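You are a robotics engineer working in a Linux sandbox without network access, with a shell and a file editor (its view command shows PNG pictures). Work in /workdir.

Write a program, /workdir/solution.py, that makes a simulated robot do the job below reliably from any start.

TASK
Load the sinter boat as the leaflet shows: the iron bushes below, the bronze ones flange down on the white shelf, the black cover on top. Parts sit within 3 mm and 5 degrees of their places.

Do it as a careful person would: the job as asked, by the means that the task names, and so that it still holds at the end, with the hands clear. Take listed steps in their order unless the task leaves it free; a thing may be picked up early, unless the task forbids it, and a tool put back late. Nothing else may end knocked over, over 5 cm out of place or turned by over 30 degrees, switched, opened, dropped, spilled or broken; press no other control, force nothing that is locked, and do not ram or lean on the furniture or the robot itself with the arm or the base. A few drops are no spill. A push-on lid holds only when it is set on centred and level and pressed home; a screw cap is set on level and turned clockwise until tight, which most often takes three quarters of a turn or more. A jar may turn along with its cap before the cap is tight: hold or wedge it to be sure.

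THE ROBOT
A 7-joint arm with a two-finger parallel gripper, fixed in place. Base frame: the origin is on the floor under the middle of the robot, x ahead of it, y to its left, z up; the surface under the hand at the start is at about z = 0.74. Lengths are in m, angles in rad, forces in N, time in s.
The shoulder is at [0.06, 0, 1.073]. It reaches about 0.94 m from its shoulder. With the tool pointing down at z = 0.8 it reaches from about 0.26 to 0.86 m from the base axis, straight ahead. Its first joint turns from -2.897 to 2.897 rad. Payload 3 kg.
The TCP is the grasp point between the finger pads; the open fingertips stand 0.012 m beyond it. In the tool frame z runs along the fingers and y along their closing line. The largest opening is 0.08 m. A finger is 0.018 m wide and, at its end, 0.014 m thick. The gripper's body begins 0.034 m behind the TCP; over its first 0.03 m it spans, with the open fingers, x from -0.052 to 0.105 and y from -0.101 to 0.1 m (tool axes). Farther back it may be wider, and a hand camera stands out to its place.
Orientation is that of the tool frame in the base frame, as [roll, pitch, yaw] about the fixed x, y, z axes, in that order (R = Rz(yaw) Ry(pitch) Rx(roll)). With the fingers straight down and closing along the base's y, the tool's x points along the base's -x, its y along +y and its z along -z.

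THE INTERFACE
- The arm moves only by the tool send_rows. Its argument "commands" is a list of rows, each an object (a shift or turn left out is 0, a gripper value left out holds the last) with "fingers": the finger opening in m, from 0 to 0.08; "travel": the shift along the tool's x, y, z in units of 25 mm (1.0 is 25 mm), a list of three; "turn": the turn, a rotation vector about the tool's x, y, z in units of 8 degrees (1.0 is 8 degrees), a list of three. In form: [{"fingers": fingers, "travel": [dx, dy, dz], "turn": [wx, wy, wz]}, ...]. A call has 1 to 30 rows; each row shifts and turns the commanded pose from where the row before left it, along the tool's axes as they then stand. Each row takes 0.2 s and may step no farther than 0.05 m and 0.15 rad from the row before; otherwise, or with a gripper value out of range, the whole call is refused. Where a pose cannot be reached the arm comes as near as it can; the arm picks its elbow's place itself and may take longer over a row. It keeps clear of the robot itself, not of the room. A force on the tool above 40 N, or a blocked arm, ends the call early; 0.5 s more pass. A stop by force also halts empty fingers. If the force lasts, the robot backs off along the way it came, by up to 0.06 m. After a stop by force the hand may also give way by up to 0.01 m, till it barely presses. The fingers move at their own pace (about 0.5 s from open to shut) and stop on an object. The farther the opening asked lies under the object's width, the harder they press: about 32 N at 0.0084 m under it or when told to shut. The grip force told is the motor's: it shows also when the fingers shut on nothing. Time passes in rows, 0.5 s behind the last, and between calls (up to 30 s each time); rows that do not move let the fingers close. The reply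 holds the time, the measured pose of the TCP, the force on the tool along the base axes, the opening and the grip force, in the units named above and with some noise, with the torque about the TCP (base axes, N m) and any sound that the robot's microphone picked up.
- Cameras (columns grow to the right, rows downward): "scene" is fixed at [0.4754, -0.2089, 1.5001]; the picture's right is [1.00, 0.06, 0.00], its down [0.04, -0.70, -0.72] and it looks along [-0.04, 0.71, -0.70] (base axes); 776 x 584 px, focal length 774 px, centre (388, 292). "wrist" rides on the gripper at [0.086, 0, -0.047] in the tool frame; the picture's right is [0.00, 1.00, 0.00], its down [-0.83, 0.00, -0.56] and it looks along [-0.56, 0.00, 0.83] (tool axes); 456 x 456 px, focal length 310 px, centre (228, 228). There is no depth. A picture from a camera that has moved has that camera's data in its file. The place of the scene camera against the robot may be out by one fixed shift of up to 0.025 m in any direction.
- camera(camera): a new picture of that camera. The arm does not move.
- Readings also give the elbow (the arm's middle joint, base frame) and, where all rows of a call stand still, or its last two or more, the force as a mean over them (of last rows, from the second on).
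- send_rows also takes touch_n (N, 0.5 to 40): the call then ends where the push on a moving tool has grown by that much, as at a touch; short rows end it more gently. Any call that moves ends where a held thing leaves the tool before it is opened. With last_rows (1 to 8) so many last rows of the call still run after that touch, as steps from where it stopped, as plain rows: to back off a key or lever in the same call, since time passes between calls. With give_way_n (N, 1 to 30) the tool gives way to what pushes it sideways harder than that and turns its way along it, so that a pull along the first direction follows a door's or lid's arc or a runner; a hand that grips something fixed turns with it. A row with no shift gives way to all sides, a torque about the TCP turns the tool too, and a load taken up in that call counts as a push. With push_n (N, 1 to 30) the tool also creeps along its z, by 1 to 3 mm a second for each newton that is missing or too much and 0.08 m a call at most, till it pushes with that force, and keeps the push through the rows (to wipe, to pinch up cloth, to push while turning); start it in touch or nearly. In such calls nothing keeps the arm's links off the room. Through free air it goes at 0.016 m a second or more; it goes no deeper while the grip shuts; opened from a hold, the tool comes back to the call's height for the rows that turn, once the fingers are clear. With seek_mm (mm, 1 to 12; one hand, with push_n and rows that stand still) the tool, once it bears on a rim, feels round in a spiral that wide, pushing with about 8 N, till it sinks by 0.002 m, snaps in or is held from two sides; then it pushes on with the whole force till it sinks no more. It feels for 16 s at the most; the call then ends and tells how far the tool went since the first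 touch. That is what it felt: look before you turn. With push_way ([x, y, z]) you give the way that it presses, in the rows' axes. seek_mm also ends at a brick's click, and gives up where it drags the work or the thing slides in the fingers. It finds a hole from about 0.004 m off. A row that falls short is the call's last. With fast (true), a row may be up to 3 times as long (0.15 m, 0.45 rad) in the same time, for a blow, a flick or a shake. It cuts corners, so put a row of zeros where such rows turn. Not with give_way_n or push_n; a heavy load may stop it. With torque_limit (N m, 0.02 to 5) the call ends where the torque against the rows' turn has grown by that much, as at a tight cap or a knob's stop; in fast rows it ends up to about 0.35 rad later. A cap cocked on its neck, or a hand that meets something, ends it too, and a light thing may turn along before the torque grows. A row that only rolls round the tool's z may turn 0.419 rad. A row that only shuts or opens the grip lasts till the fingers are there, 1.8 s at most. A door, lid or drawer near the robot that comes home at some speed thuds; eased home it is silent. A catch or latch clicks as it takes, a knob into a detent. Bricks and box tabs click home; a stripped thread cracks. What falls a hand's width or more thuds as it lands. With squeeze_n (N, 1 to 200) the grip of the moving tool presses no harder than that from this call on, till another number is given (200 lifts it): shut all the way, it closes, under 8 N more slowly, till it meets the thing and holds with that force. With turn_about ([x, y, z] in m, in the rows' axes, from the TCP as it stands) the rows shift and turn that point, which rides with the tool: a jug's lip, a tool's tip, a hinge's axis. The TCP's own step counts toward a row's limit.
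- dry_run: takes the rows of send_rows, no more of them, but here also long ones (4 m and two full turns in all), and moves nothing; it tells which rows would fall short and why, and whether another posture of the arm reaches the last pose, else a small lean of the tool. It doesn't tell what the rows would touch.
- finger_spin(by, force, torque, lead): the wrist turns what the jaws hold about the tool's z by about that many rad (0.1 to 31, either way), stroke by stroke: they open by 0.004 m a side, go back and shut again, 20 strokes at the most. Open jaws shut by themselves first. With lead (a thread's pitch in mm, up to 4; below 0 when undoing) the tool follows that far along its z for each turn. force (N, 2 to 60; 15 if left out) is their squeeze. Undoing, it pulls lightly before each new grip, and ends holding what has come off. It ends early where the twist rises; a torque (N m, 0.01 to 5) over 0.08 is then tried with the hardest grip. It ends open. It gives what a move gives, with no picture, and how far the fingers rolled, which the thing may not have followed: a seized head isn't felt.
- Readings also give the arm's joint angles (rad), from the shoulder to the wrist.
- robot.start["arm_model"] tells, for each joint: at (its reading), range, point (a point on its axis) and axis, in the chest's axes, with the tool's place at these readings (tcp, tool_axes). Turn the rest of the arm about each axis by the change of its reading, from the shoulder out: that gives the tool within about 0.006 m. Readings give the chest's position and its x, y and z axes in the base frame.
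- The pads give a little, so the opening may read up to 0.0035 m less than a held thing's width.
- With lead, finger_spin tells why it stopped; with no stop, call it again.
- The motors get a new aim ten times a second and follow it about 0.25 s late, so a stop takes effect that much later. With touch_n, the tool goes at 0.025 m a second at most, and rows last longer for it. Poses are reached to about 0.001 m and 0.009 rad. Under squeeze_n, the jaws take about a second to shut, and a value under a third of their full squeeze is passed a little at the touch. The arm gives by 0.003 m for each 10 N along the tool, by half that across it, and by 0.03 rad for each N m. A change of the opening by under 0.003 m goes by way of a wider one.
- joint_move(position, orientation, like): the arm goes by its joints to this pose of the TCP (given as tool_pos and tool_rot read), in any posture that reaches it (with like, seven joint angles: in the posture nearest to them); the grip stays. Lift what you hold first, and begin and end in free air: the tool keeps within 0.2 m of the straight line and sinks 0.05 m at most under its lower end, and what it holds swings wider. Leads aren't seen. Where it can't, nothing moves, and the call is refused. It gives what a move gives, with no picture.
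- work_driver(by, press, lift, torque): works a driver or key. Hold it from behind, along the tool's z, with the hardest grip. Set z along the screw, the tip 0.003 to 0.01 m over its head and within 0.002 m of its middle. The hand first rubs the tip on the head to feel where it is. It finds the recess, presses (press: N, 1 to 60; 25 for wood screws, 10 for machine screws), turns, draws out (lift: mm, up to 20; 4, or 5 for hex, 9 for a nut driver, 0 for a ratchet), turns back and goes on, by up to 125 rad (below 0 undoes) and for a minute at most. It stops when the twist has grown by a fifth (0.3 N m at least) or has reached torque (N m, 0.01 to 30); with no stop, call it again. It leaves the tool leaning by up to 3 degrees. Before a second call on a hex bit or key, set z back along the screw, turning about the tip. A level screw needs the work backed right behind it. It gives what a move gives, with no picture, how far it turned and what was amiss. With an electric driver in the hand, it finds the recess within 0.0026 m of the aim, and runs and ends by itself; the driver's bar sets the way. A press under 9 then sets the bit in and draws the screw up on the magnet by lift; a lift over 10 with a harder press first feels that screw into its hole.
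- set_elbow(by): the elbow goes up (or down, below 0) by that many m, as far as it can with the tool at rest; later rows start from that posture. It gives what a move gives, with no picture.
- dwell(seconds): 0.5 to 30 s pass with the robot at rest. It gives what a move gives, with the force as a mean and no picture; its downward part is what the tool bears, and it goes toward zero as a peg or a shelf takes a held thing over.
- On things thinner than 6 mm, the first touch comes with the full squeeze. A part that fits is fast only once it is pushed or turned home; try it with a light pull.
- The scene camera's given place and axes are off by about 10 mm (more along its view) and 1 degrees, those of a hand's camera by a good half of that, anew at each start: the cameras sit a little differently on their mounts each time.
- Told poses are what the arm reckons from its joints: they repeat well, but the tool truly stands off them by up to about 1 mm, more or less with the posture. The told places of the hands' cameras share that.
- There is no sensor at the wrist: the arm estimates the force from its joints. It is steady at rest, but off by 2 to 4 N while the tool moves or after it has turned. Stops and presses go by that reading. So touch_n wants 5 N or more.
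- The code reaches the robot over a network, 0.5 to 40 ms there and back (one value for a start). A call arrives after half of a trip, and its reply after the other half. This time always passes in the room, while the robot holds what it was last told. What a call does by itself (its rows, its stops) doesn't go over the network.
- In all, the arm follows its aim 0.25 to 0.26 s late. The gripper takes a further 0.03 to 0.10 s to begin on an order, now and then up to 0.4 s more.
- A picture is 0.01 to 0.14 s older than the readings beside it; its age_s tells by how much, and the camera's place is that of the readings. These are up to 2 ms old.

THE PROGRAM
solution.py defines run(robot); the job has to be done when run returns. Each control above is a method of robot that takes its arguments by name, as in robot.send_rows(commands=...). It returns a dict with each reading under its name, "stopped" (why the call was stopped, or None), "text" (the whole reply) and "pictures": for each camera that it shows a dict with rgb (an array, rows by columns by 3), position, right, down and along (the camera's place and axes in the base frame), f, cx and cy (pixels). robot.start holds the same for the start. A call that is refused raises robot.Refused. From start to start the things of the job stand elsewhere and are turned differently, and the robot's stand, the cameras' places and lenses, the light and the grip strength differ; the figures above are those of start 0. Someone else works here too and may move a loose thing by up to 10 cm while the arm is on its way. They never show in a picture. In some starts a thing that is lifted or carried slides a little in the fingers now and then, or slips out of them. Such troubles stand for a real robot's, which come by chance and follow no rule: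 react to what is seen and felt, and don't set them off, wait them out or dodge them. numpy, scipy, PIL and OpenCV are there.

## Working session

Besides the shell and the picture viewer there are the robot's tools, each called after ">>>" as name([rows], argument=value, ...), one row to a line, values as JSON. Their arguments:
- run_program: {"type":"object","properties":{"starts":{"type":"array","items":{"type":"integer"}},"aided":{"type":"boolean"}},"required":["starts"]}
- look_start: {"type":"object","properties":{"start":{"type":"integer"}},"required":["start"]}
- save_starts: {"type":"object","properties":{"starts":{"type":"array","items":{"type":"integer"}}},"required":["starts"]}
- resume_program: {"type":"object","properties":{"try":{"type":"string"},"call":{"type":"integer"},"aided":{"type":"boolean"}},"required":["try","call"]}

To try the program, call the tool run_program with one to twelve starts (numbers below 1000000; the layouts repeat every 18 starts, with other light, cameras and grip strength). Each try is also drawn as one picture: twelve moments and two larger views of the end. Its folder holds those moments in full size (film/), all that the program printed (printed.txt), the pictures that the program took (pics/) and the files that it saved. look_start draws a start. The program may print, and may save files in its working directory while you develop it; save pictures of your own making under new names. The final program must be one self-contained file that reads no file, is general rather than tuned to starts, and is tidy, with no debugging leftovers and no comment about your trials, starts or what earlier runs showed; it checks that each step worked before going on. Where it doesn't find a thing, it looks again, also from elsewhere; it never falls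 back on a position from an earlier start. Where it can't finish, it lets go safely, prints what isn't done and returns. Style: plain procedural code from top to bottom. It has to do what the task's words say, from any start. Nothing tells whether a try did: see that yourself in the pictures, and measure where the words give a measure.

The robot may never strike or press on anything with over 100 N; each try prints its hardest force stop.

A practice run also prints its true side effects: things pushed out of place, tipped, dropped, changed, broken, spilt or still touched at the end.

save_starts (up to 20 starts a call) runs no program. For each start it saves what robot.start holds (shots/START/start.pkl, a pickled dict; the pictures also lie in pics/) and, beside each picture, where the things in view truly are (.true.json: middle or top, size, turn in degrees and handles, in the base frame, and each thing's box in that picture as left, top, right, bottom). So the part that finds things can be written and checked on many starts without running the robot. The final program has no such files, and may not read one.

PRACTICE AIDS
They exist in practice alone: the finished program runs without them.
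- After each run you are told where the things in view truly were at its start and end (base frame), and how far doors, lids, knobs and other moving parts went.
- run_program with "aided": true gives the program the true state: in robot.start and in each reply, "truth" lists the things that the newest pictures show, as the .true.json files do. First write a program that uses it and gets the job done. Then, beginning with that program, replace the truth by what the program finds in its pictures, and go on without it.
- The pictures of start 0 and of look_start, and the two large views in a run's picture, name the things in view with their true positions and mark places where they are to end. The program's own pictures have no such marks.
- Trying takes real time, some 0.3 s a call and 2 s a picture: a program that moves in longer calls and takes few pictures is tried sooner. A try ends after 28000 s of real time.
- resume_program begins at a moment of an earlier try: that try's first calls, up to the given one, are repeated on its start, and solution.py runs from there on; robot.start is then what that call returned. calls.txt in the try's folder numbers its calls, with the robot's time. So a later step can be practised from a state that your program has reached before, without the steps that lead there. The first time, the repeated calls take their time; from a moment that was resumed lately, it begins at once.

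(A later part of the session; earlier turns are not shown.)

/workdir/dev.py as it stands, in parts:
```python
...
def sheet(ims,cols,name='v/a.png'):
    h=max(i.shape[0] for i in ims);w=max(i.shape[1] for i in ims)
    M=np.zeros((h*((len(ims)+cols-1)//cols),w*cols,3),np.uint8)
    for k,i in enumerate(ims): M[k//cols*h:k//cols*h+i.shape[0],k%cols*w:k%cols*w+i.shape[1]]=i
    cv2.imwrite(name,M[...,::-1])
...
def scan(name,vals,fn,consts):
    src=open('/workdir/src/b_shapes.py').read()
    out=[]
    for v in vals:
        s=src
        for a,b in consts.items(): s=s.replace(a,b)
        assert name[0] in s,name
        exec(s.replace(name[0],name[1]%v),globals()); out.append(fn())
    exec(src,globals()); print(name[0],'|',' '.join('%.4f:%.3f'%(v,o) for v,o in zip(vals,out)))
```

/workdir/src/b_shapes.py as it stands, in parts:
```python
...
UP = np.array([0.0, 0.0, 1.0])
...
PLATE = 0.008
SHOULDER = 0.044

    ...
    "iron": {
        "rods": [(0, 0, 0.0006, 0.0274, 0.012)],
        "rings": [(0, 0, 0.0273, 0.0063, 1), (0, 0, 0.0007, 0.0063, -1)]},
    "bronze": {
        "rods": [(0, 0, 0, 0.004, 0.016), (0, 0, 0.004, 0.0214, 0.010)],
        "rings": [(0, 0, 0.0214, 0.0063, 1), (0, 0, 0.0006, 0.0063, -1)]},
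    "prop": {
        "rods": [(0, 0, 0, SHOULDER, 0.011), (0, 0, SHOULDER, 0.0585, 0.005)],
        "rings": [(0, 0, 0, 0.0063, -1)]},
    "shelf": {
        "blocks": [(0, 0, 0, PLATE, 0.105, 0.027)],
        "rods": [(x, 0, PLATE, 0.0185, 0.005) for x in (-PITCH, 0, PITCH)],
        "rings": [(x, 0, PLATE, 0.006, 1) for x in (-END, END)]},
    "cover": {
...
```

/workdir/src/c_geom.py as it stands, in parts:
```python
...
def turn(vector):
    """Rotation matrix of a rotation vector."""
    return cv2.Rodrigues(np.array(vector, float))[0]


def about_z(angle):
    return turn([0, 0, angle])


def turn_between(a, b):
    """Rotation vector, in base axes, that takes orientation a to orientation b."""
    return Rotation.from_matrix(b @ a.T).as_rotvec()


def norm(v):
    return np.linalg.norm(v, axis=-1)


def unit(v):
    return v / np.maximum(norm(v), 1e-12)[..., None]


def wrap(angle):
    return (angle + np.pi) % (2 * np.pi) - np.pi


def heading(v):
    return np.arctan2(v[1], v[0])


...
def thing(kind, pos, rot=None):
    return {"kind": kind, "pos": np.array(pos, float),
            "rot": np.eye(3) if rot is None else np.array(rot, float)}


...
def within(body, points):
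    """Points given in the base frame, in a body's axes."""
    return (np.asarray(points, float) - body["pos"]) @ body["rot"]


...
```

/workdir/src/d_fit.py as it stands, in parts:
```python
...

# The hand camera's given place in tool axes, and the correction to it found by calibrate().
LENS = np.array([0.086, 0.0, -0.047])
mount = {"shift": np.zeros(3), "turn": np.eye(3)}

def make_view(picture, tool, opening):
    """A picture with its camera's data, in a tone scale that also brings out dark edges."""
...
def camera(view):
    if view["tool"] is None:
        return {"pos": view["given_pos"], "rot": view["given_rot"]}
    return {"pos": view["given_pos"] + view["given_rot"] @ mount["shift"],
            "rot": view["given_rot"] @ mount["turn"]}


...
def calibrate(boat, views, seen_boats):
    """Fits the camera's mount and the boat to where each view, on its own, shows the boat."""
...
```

View /workdir/v/a.png

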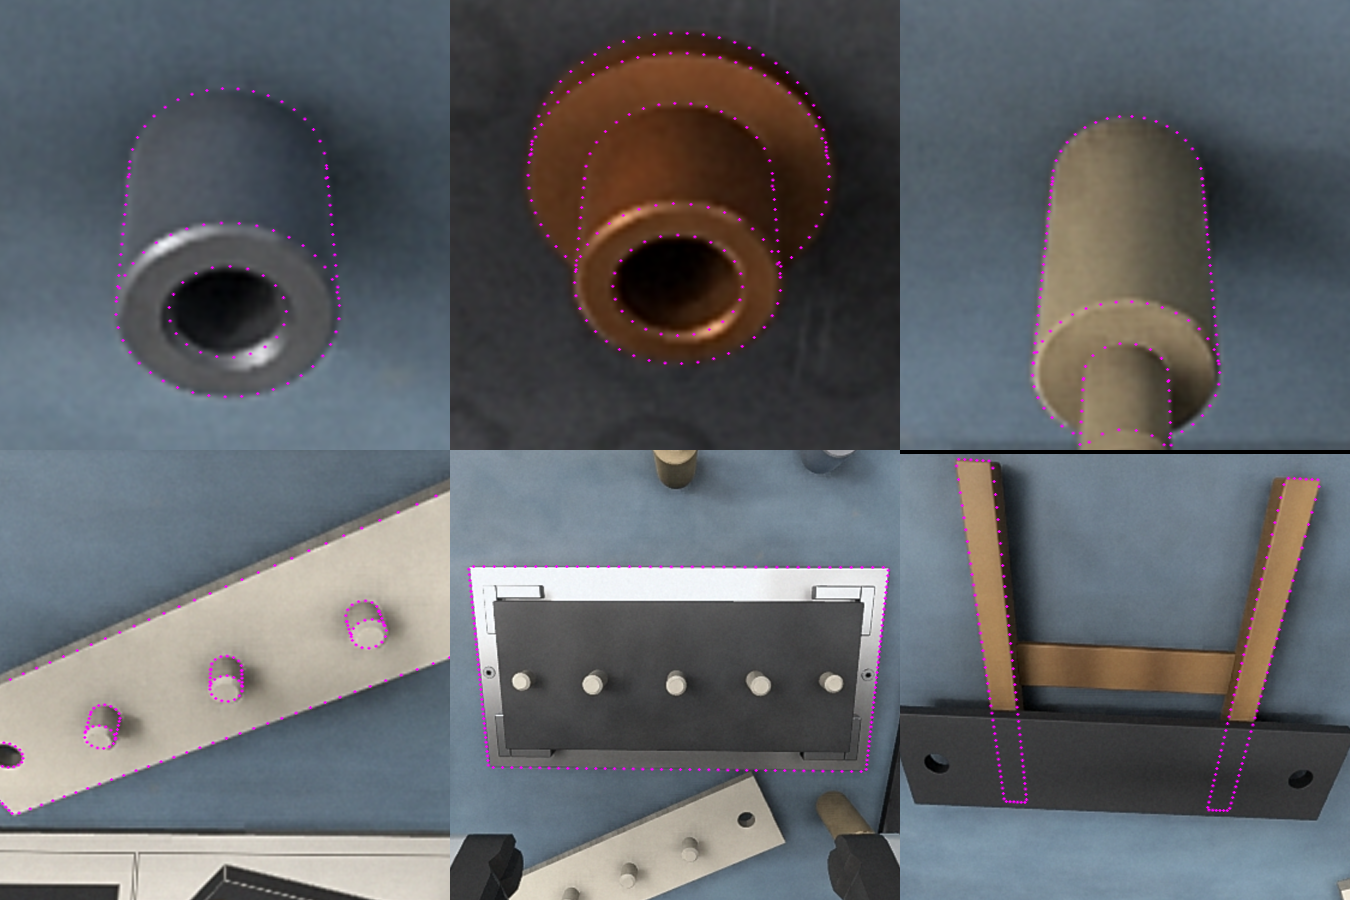

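```bash
cd /workdir; python3 - <<'EOF'
s=open('src/b_shapes.py').read()
s=s.replace('SHOULDER = 0.044','SHOULDER = 0.043').replace('0.0273, 0.0063, 1','0.0272, 0.006, 1').replace('0.0007, 0.0063, -1','0.0008, 0.006, -1').replace('0.0006, 0.0274, 0.012','0.0008, 0.0272, 0.012')
s=s.replace('(0, 0, 0, 0.004, 0.016), (0, 0, 0.004, 0.0214, 0.010)','(0, 0, 0, 0.004, 0.016), (0, 0, 0.004, 0.0212, 0.010)').replace('0.0214, 0.0063, 1','0.0212, 0.006, 1').replace('0.0006, 0.0063, -1','0.0008, 0.006, -1').replace('0, 0.0063, -1','0, 0.006, -1')
s=s.replace('0.0185, 0.005)','0.0185, 0.0053)').replace('PLATE, 0.006, 1','PLATE, 0.0057, 1').replace('0.0585, 0.005','0.0587, 0.005')
open('src/b_shapes.py','w').write(s)
EOF
cat > src/f_arm.py <<'EOF'
# ---------------------------------------------------------------- the arm

DOWN = np.diag([-1.0, 1.0, -1.0])
SPIN_RANGE = (-1.9, 3.5)
arm = {}


class Trouble(Exception):
    """A step did not go as planned."""


def pose(pos, rot):
    return {"pos": np.array(pos, float), "rot": np.array(rot, float)}


def shifted(body, by):
    return dict(body, pos=body["pos"] + by)


def read(reply):
    arm["tool"] = pose(reply["tool_pos"], Rotation.from_euler("xyz", reply["tool_rot"]).as_matrix())
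    arm["opening"] = reply["grip_width"]
    arm["force"] = np.array(reply["contact_force"])
    arm["joints"] = np.array(reply["joint angles"])


def connect(robot):
    model, chest = robot.start["arm_model"], robot.start["chest position"]
    arm.clear()
    arm.update(robot=robot, held=None, rest=np.array(model["at"]), limits=np.array(model["range"]),
               points=np.array(model["point"]) + chest, axes=unit(np.array(model["axis"])))
    read(robot.start)
    arm["home"] = arm["aim"] = arm["tool"]
    arm["shoulder"] = arm["points"][1]


def forward(joints):
    """The tool's pose at these joint angles, and its rates of change with them."""
    rot, shift, points, axes = np.eye(3), np.zeros(3), [], []
    for point, axis, angle in zip(arm["points"], arm["axes"], joints - arm["rest"]):
        points.append(rot @ point + shift)
        axes.append(rot @ axis)
        rot = rot @ turn(axis * angle)
        shift = points[-1] - rot @ point
    tool = pose(rot @ arm["home"]["pos"] + shift, rot @ arm["home"]["rot"])
    return tool, np.hstack([np.cross(axes, tool["pos"] - points), axes]).T


def to_polar(tool):
    """A pose as bearing, radius, height, spin and the two parts of its slant."""
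    out = tool["pos"] - arm["shoulder"]
    bearing = heading(out)
    rot = about_z(-bearing) @ tool["rot"] @ DOWN.T
    axis = np.cross(UP, rot[:, 2])
    slant = unit(axis) * np.arctan2(norm(axis), rot[2, 2])
    middle = np.mean(SPIN_RANGE)
    spin = middle + wrap(heading((turn(-slant) @ rot)[:, 0]) - middle)
    return np.array([bearing, norm(out[:2]), tool["pos"][2], spin, slant[0], slant[1]])


def from_polar(bearing, radius, height, spin=0.0, slant_side=0.0, slant_in=0.0):
    pos = arm["shoulder"] * [1, 1, 0] + about_z(bearing) @ [radius, 0, height]
    return pose(pos, about_z(bearing) @ turn([slant_side, slant_in, 0]) @ about_z(spin) @ DOWN)


def in_reach(tool):
    bearing, radius, _, spin, _, _ = to_polar(tool)
    if not SPIN_RANGE[0] < spin < SPIN_RANGE[1] or radius < 0.24 or norm(tool["pos"] - arm["shoulder"]) > 0.95:
        return False
    low, high = arm["limits"].T + [[0.04], [-0.04]]
    joints = np.array([bearing, 2.2 * radius - 0.9, 0, 3.2 - 2.4 * radius, 0, 1.4, -spin])
    scale = np.array([1, 1, 1, 0.25, 0.25, 0.25])
    free = np.array([1, 1, 0.5, 1, 1, 1, 1])
    for _ in range(40):
        now, rates = forward(joints)
        miss = np.r_[tool["pos"] - now["pos"], turn_between(now["rot"], tool["rot"])] * scale
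        if norm(miss) < 0.0005:
            return True
        rates = rates * scale[:, None] * free
        step = free * (rates.T @ np.linalg.solve(rates @ rates.T + (1e-5 + 0.02 * norm(miss)) * np.eye(6), miss))
        joints = np.clip(joints + step / max(1, 2 * np.abs(step).max()), low, high)
    return False


def between(a, b, step=0.04, angle=0.13):
    """Poses from a to b: a straight line for short ways, an arc round the robot for long ones."""
    way, twist = b["pos"] - a["pos"], turn_between(a["rot"], b["rot"])
    if norm(way[:2]) < 0.12 and norm(twist) < 0.25:
        n = int(max(norm(way) / step, norm(twist) / angle)) + 1
        return [pose(a["pos"] + way * k / n, turn(twist * k / n) @ a["rot"]) for k in range(1, n + 1)]
    p, q = to_polar(a), to_polar(b)
    change = np.abs(q - p)
    length = norm(change[:3] * [max(p[1], q[1]), 1, 1])
    n = int(max(length / step, (change[0] + change[3] + norm(change[4:])) / angle)) + 1
    return [from_polar(*(p + (q - p) * k / n)) for k in range(1, n + 1)]


def rows_through(poses, last):
    rows = []
    for nxt in poses:
        rows.append({"travel": (within(last, nxt["pos"]) / 0.025).tolist(),
                     "turn": (turn_between(last["rot"], nxt["rot"]) @ last["rot"] / np.radians(8)).tolist()})
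        last = nxt
    return rows


def send(poses, fingers=None, **options):
    """Moves the tool through the poses; tells why it stopped early, or None."""
    for first in range(0, len(poses), 30):
        part = poses[first:first + 30]
        rows = rows_through(part, arm["aim"])
        if fingers is not None:
            rows[0]["fingers"] = float(fingers)
        reply = arm["robot"].send_rows(commands=rows, **options)
        read(reply)
        miss = arm["tool"]["pos"] - part[-1]["pos"]
        twist = turn_between(part[-1]["rot"], arm["tool"]["rot"])
        if reply["stopped"] or norm(miss) > 0.012:
            arm["aim"] = arm["tool"]
            return reply["stopped"] or "fell short"
        arm["aim"] = pose(part[-1]["pos"] + 0.5 * miss, turn(0.5 * twist) @ part[-1]["rot"])
    return None


def through(stops, step=0.04):
    poses = [arm["aim"]]
    for stop in stops:
        poses += between(poses[-1], stop, step)
    return poses[1:]


def move(*stops, fingers=None, step=0.04):
    poses = through(stops, step)
    why = send(poses + poses[-1:], fingers)
    if why:
        raise Trouble("a move stopped: %s" % why)


def snap():
    """A picture of the hand camera."""
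    picture = arm["robot"].camera(camera="wrist")["pictures"]["wrist"]
    view = make_view(picture, None, arm["opening"])
    rot = view["given_rot"] @ arm["lens"]["rot"].T
    view["tool"] = pose(view["given_pos"] - rot @ arm["lens"]["pos"], rot)
    return view

EOF
python3 - <<'EOF'
s=open('/workdir/src/f_arm.py').read()
s=s.replace('''    arm["shoulder"] = arm["points"][1]
''','''    arm["shoulder"] = arm["points"][1]
    lens = make_view(robot.start["pictures"]["wrist"], None, 0)
    arm["lens"] = pose(within(arm["tool"], lens["given_pos"]), arm["tool"]["rot"].T @ lens["given_rot"])
''')
open('/workdir/src/f_arm.py','w').write(s)
s=open('/workdir/src/d_fit.py').read()
s=s.replace('''# The hand camera's given place in tool axes, and the correction to it found by calibrate().
LENS = np.array([0.086, 0.0, -0.047])
''','''# The correction to the hand camera's given place and axes, found by calibrate().
''')
open('/workdir/src/d_fit.py','w').write(s)
EOF
cat > devwrap.py <<'EOF'

# ---- development wrapper
import pickle as _pk, traceback as _tb, time as _tm
class _Rec:
    def __init__(s,r):
        s.r=r; s.start=r.start; s.Refused=r.Refused; s.log=[('start',{},r.start)]
    def __getattr__(s,n):
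        f=getattr(s.r,n)
        def g(**k):
            r=f(**k); s.log.append((n,k,r))
            if VERBOSE and n!='camera' and (r.get('stopped') or len(k)>1 or VERBOSE>1): print('   #%d'%(len(s.log)-1),n,len(k.get('commands',[])),{a:b for a,b in k.items() if a!='commands'},r.get('clock'),r.get('tool_pos'),r.get('contact_force'),r.get('grip_width'),r.get('stopped'))
            return r
        return g
VERBOSE=globals().get('VERBOSE',1)
_run=run
def run(robot):
    global REC
    np.set_printoptions(precision=4,suppress=True,linewidth=170)
    REC=_Rec(robot); t=_tm.time()
    try: _run(REC)
    finally:
        print('real time %.0f cpu %.0f'%(_tm.time()-t,_tm.process_time()))
        L=[]
        for n,k,r in REC.log:
            r=dict(r); r['pictures']={c:dict(p,rgb=cv2.imencode('.png',p['rgb'])[1]) for c,p in r.get('pictures',{}).items()}
            L.append((n,k,r))
        _pk.dump((L,globals().get('NOTES',[])),open('log.pkl','wb'))
EOF
cat > probe.py <<'EOF'
def run(robot):
    connect(robot)
    arm['lens']['pos']
    sc=robot.start['pictures']['scene']
    T=robot.start['truth']; T=T['things'] if isinstance(T,dict) else T
    known={4:(0.62,-0.04),6:(0.60,-0.04),17:(0.65,-0.14)}
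    b=[t for t in T if t['name']=='sinter boat base']
    if not b:
        move(from_polar(to_polar(arm['tool'])[0]*0.3,0.33,1.08,0,0,0.1)); r=robot.camera(camera='wrist'); T=r['truth']; T=T['things'] if isinstance(T,dict) else T
        b=[t for t in T if t['name']=='sinter boat base']
    boat=thing('boat',np.array(b[0]['centre'])-[0,0,0.016],about_z(np.radians(b[0]['yaw'])))
    mid=heading(boat['pos']-arm['shoulder'])
    P=[from_polar(mid+a,0.33,1.02,0,0,0.2) for a in (-0.8,-0.4,0,0.4,0.8)]+[from_polar(mid+a,0.62,1.0,0,0,0.15) for a in (0.7,0.42,0.14,-0.14,-0.42,-0.7)]
    for p in P:
        print(in_reach(p),end=' '); move(p); print((arm['tool']['pos']-p['pos'])*1000); snap()
    yaw=heading(boat['rot'][:,1])
    for spin,pitch,d in ((-1.4,0.25,0.24),(0,-0.05,0.22),(0,0.45,0.22),(1.57,0,0.2),(1.57,0.45,0.22),(3.0,0.15,0.22)):
        rot=about_z(yaw+spin)@DOWN@turn([0,pitch,0])
        p=pose(at(boat,[0,0,0.025])-rot@(arm['lens']['pos']+d*arm['lens']['rot'][:,2]),rot)
        ok=in_reach(p); print(ok,to_polar(p),end=' ')
        if ok: move(p); print((arm['tool']['pos']-p['pos'])*1000); snap()
EOF
cat > build.sh <<'EOF'
#!/bin/bash
# usage: build.sh final | dev | probe file
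cd /workdir
case $1 in
 final) cat src/[a-z]_*.py > solution.py;;
 dev) cat src/[a-z]_*.py devwrap.py > solution.py;;
 probe) cat src/[a-z]_*.py $2 devwrap.py > solution.py;;
esac
python3 -m py_compile solution.py
EOF
chmod +x build.sh; ./build.sh probe probe.py
```

```text
(no output)
```

>>> run_program(starts=[1,4], aided=true)

```text
start 1: the program ran to its end; ended at 39 s after 34 calls; force stops 0; side effects: none; picture: runs/006_start1/film.png
truly, at the start (base frame, m): long iron bush middle [0.739, 0.222, 0.76], turned -149.0 degrees; flanged bronze bush middle [0.785, 0.353, 0.754], turned 26.0 degrees; long iron bush middle [0.844, 0.401, 0.754], turned -24.0 degrees; flanged bronze bush middle [0.766, 0.048, 0.751], turned -87.0 degrees; long iron bush middle [0.45, 0.239, 0.754], turned 33.0 degrees; flanged bronze bush middle [0.65, 0.202, 0.757], turned 51.0 degrees; ceramic prop middle [0.493, 0.114, 0.77], turned -160.0 degrees; ceramic prop middle [0.518, 0.068, 0.77], turned -145.0 degrees; ceramic prop middle [0.491, -0.097, 0.77], turned 144.0 degrees; ceramic prop middle [0.557, -0.262, 0.77], turned -154.0 degrees; ceramic shelf middle [0.694, -0.389, 0.76], turned 91.0 degrees; graphite cover middle [0.758, -0.276, 0.758], turned -81.0 degrees; plate rest middle [0.713, -0.284, 0.747], turned -81.0 degrees; sinter boat base middle [0.65, 0.015, 0.76], turned -90.0 degrees
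truly, at the end (base frame, m): long iron bush middle [0.739, 0.222, 0.76], turned -149.0 degrees; flanged bronze bush middle [0.785, 0.353, 0.754], turned 26.0 degrees; long iron bush middle [0.844, 0.401, 0.754], turned -24.0 degrees; flanged bronze bush middle [0.766, 0.048, 0.751], turned -87.0 degrees; long iron bush middle [0.45, 0.239, 0.754], turned 33.0 degrees; flanged bronze bush middle [0.65, 0.202, 0.757], turned 51.0 degrees; ceramic prop middle [0.493, 0.114, 0.77], turned -160.0 degrees; ceramic prop middle [0.518, 0.068, 0.77], turned -145.0 degrees; ceramic prop middle [0.491, -0.097, 0.77], turned 144.0 degrees; ceramic prop middle [0.557, -0.262, 0.77], turned -154.0 degrees; sinter boat base middle [0.65, 0.015, 0.76], turned -90.0 degrees; leaflet middle [0.947, 0.063, 0.873], turned -86.0 degrees; bush carrier tray middle [0.685, 0.295, 0.743], turned 0.0 degrees; plate rest middle [0.713, -0.284, 0.747], turned -81.0 degrees
True [-0.3154 -0.4514  0.4   ]
True [-0.1971  0.4948 -0.6   ]
True [-0.0949  0.2702  0.3   ]
True [-0.3095 -0.4394  0.2   ]
True [-0.0645  0.4445  0.2   ]
True [ 0.7309 -0.0575 -0.3   ]
True [ 0.5467 -0.0208 -0.2   ]
True [ 0.1455 -0.686  -0.1   ]
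True [-0.0221  0.0923  0.8   ]
True [0.3838 0.0411 0.7   ]
True [ 0.3669 -0.1821  0.5   ]
True [ 0.0417  0.5889  0.9279 -1.4417  0.2479  0.0322] [-0.4519  0.7464 -0.3053]
True [ 0.0272  0.546   0.902  -0.0272 -0.0014 -0.05  ] [ 0.1769 -0.124  -0.1503]
True [ 0.0241  0.6152  0.9069 -0.0241  0.0108  0.4499] [ 0.0168 -0.224  -0.2023]
True [-0.0194  0.5903  0.8875  1.5894  0.      0.    ] [-0.7492  0.2345  0.8441]
True [ 0.0673  0.5915  0.9069  1.5027 -0.449   0.0306] [0.4042 0.2169 0.1977]
True [ 0.0207  0.6071  0.9081  2.9793 -0.0242 -0.148 ] [ 0.2781 -0.6789 -0.3966]
real time 28 cpu 1

start 4: the program ran to its end; ended at 42 s after 36 calls; force stops 0; side effects: none; picture: runs/006_start4/film.png
truly, at the start (base frame, m): long iron bush middle [0.43, 0.118, 0.754], turned -27.0 degrees; flanged bronze bush middle [0.625, 0.14, 0.755], turned -98.0 degrees; long iron bush middle [0.635, 0.38, 0.76], turned -54.0 degrees; flanged bronze bush middle [0.7, 0.007, 0.751], turned 13.0 degrees; long iron bush middle [0.747, 0.277, 0.76], turned -156.0 degrees; flanged bronze bush middle [0.61, 0.311, 0.755], turned -144.0 degrees; ceramic prop middle [0.762, -0.04, 0.77], turned 85.0 degrees; ceramic prop middle [0.743, -0.081, 0.77], turned -70.0 degrees; ceramic prop middle [0.581, -0.279, 0.77], turned 80.0 degrees; ceramic prop middle [0.505, -0.439, 0.77], turned 152.0 degrees; ceramic shelf middle [0.448, -0.263, 0.75], turned 124.0 degrees; graphite cover middle [0.745, -0.293, 0.758], turned -89.0 degrees
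truly, at the end (base frame, m): long iron bush middle [0.43, 0.118, 0.754], turned -27.0 degrees; flanged bronze bush middle [0.625, 0.14, 0.755], turned -98.0 degrees; flanged bronze bush middle [0.7, 0.007, 0.751], turned 13.0 degrees; ceramic prop middle [0.762, -0.04, 0.77], turned 85.0 degrees; ceramic prop middle [0.743, -0.081, 0.77], turned -70.0 degrees; ceramic prop middle [0.581, -0.279, 0.77], turned 80.0 degrees; ceramic prop middle [0.505, -0.439, 0.77], turned 152.0 degrees; ceramic shelf middle [0.448, -0.263, 0.75], turned 124.0 degrees; graphite cover middle [0.745, -0.293, 0.758], turned -89.0 degrees; sinter boat base middle [0.6, -0.035, 0.76], turned -90.0 degrees; leaflet middle [0.904, -0.02, 0.873], turned -90.0 degrees; plate rest middle [0.7, -0.294, 0.747], turned -89.0 degrees; bush carrier tray middle [0.702, 0.27, 0.743], turned -1.0 degrees
True [-0.6638  0.2655  0.2   ]
True [0.7726 0.9473 0.    ]
True [-0.4127  0.5873 -1.    ]
True [-0.3067 -0.4335  0.1   ]
True [-0.2049 -0.0035 -0.2   ]
True [ 0.1204 -0.1937 -0.3   ]
True [-0.2442 -0.9666  0.4   ]
True [-0.3362  0.1665  0.4   ]
True [-0.2743 -0.0604  0.4   ]
True [-1.128   0.0033  0.7   ]
True [0.2505 0.4724 0.5   ]
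True [-0.0464  0.5382  0.9281 -1.3536  0.2441  0.0539] [-0.2298  0.1581 -0.3177]
True [-0.0714  0.4965  0.902   0.0714  0.0036 -0.0499] [ 0.1018 -0.4635 -0.3379]
True [-0.0627  0.5656  0.9072  0.0627 -0.0282  0.4491] [-0.2522  0.5365 -0.0829]
True [-0.1136  0.5439  0.8876  1.6836  0.      0.    ] [0.1956 0.1612 0.0402]
True [-0.0191  0.5406  0.9072  1.5891 -0.4499 -0.0083] [ 0.1439 -0.3518  0.3171]
True [-0.066   0.5584  0.9083  3.066  -0.0113 -0.1496] [-0.282   0.2215 -0.1669]
real time 32 cpu 1
```

```bash
cd /workdir; cat >> dev.py <<'EOF'
NAMES={'long iron bush':'iron','flanged bronze bush':'bronze','ceramic prop':'prop','ceramic shelf':'shelf','graphite cover':'cover','sinter boat base':'boat','leaflet':'leaflet','bush carrier tray':'tray','plate rest':'rest'}
def load(d):
    L,notes=pickle.load(open(d+'/log.pkl','rb'))
    for n,k,r in L:
        for p in r['pictures'].values(): p['rgb']=cv2.imdecode(p['rgb'],1)
    class R: start=L[0][2]
    connect(R); V=[]; truth=[]
    for i,(n,k,r) in enumerate(L):
        if 'tool_pos' in r: read(r)
        T=r.get('truth',[]); T=T['things'] if isinstance(T,dict) else T
        for t in T:
            if not any(t['name']==u['name'] and norm(np.array(t['centre'])-u['centre'])<0.004 for u in truth): truth.append(t)
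        if n=='camera' and 'wrist' in r['pictures']:
            class Q:
                def camera(s,camera): return r
            arm['robot']=Q(); v=snap(); v['call']=i; V.append(v)
    return L,V,truth,notes
EOF
python3 - <<'EOF'
exec(open('dev.py').read())
L,V,T,_=load('runs/006_start1')
sheet([cv2.resize(v['rgb'].astype(np.uint8),(300,300),interpolation=cv2.INTER_AREA) for v in V],5)
print([t for t in T if t['name']=='leaflet'])
EOF
```

```text
[{'name': 'leaflet', 'centre': [0.947, 0.063, 0.873], 'size': [0.42, 0.193, 0.265], 'yaw': -86.0, 'tilt': 0, 'foot_top_z': [0.74, 1.005]}]
```

View /workdir/v/a.png

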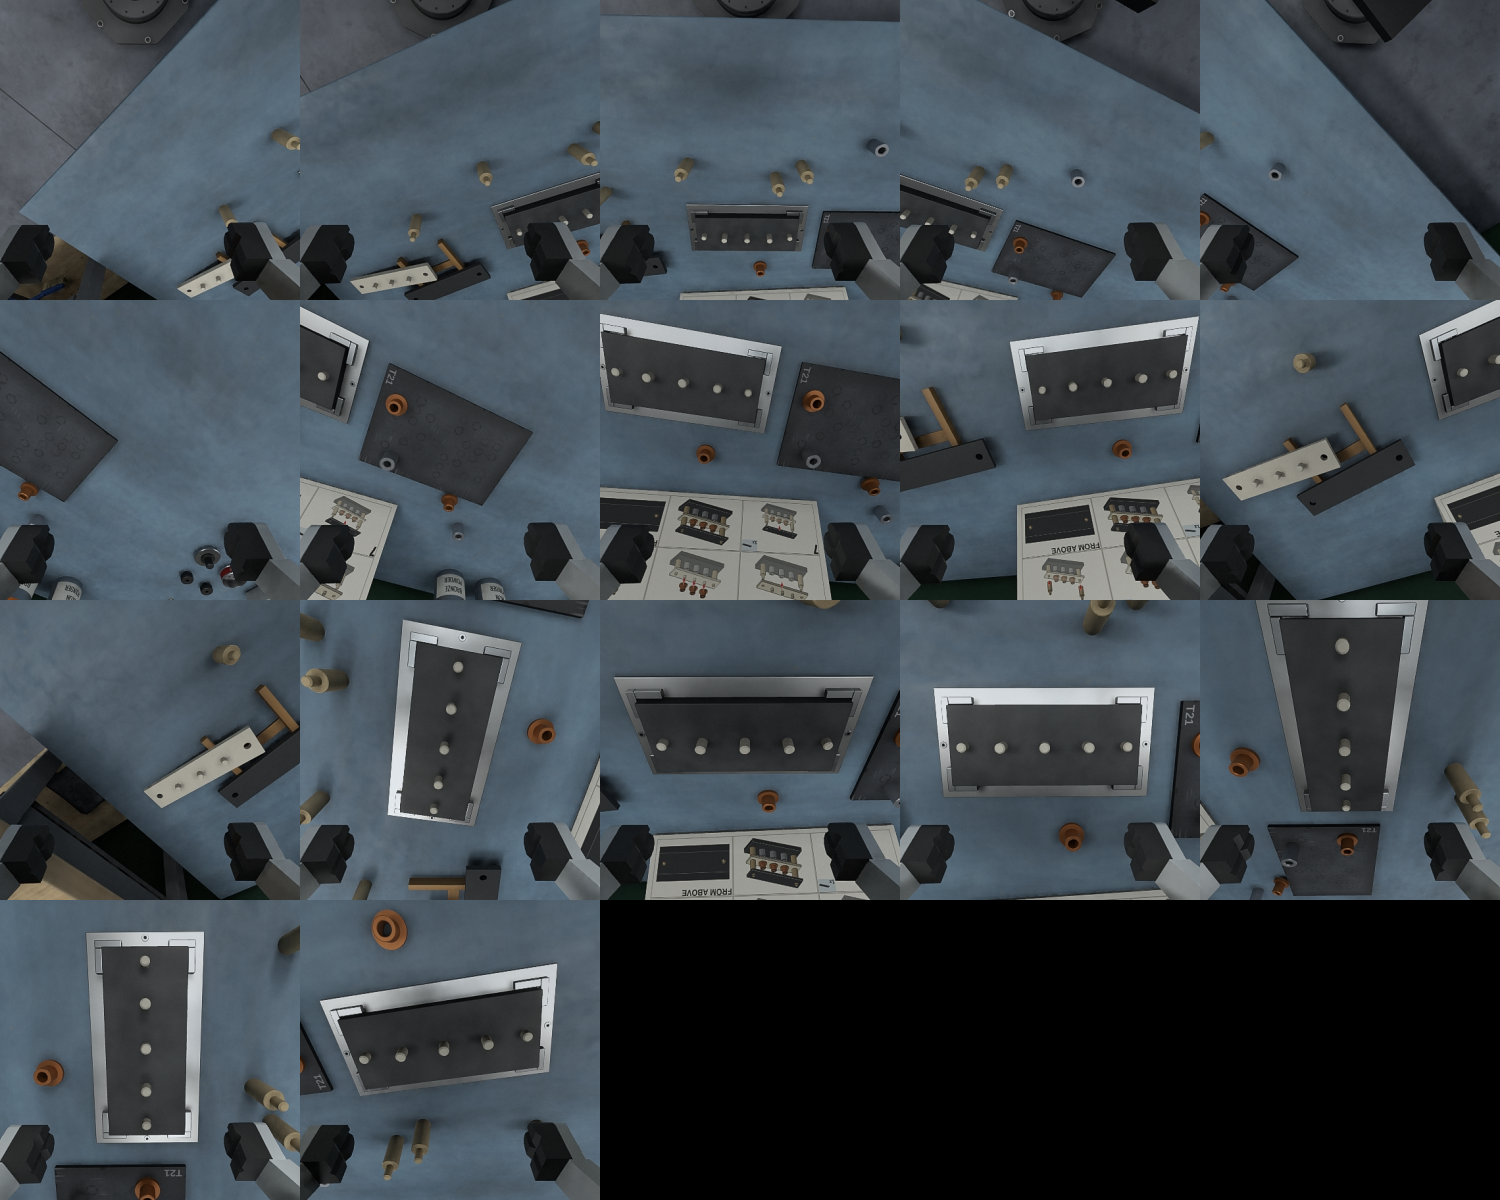

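```bash
cd /workdir; sed -i 's/from_polar(mid+a,0.33,1.02,0,0,0.2) for a in (-0.8,-0.4,0,0.4,0.8)/from_polar(mid+a,0.42,1.02,0,0,0.2) for a in (-0.75,-0.45,-0.15,0.15,0.45,0.75)/; s/from_polar(mid+a,0.62,1.0,0,0,0.15) for a in (0.7,0.42,0.14,-0.14,-0.42,-0.7)/from_polar(mid+a,0.66,1.0,0,0,0.12) for a in (0.66,0.44,0.22,0,-0.22,-0.44,-0.66)/; s/print(in_reach(p),end=. .); //; s/print((arm..tool....pos..-p..pos..)\*1000); //; s/; print(ok,to_polar(p),end=. .)//' probe.py; ./build.sh probe probe.py; grep -n print probe.py
```

```text
(no output)
```

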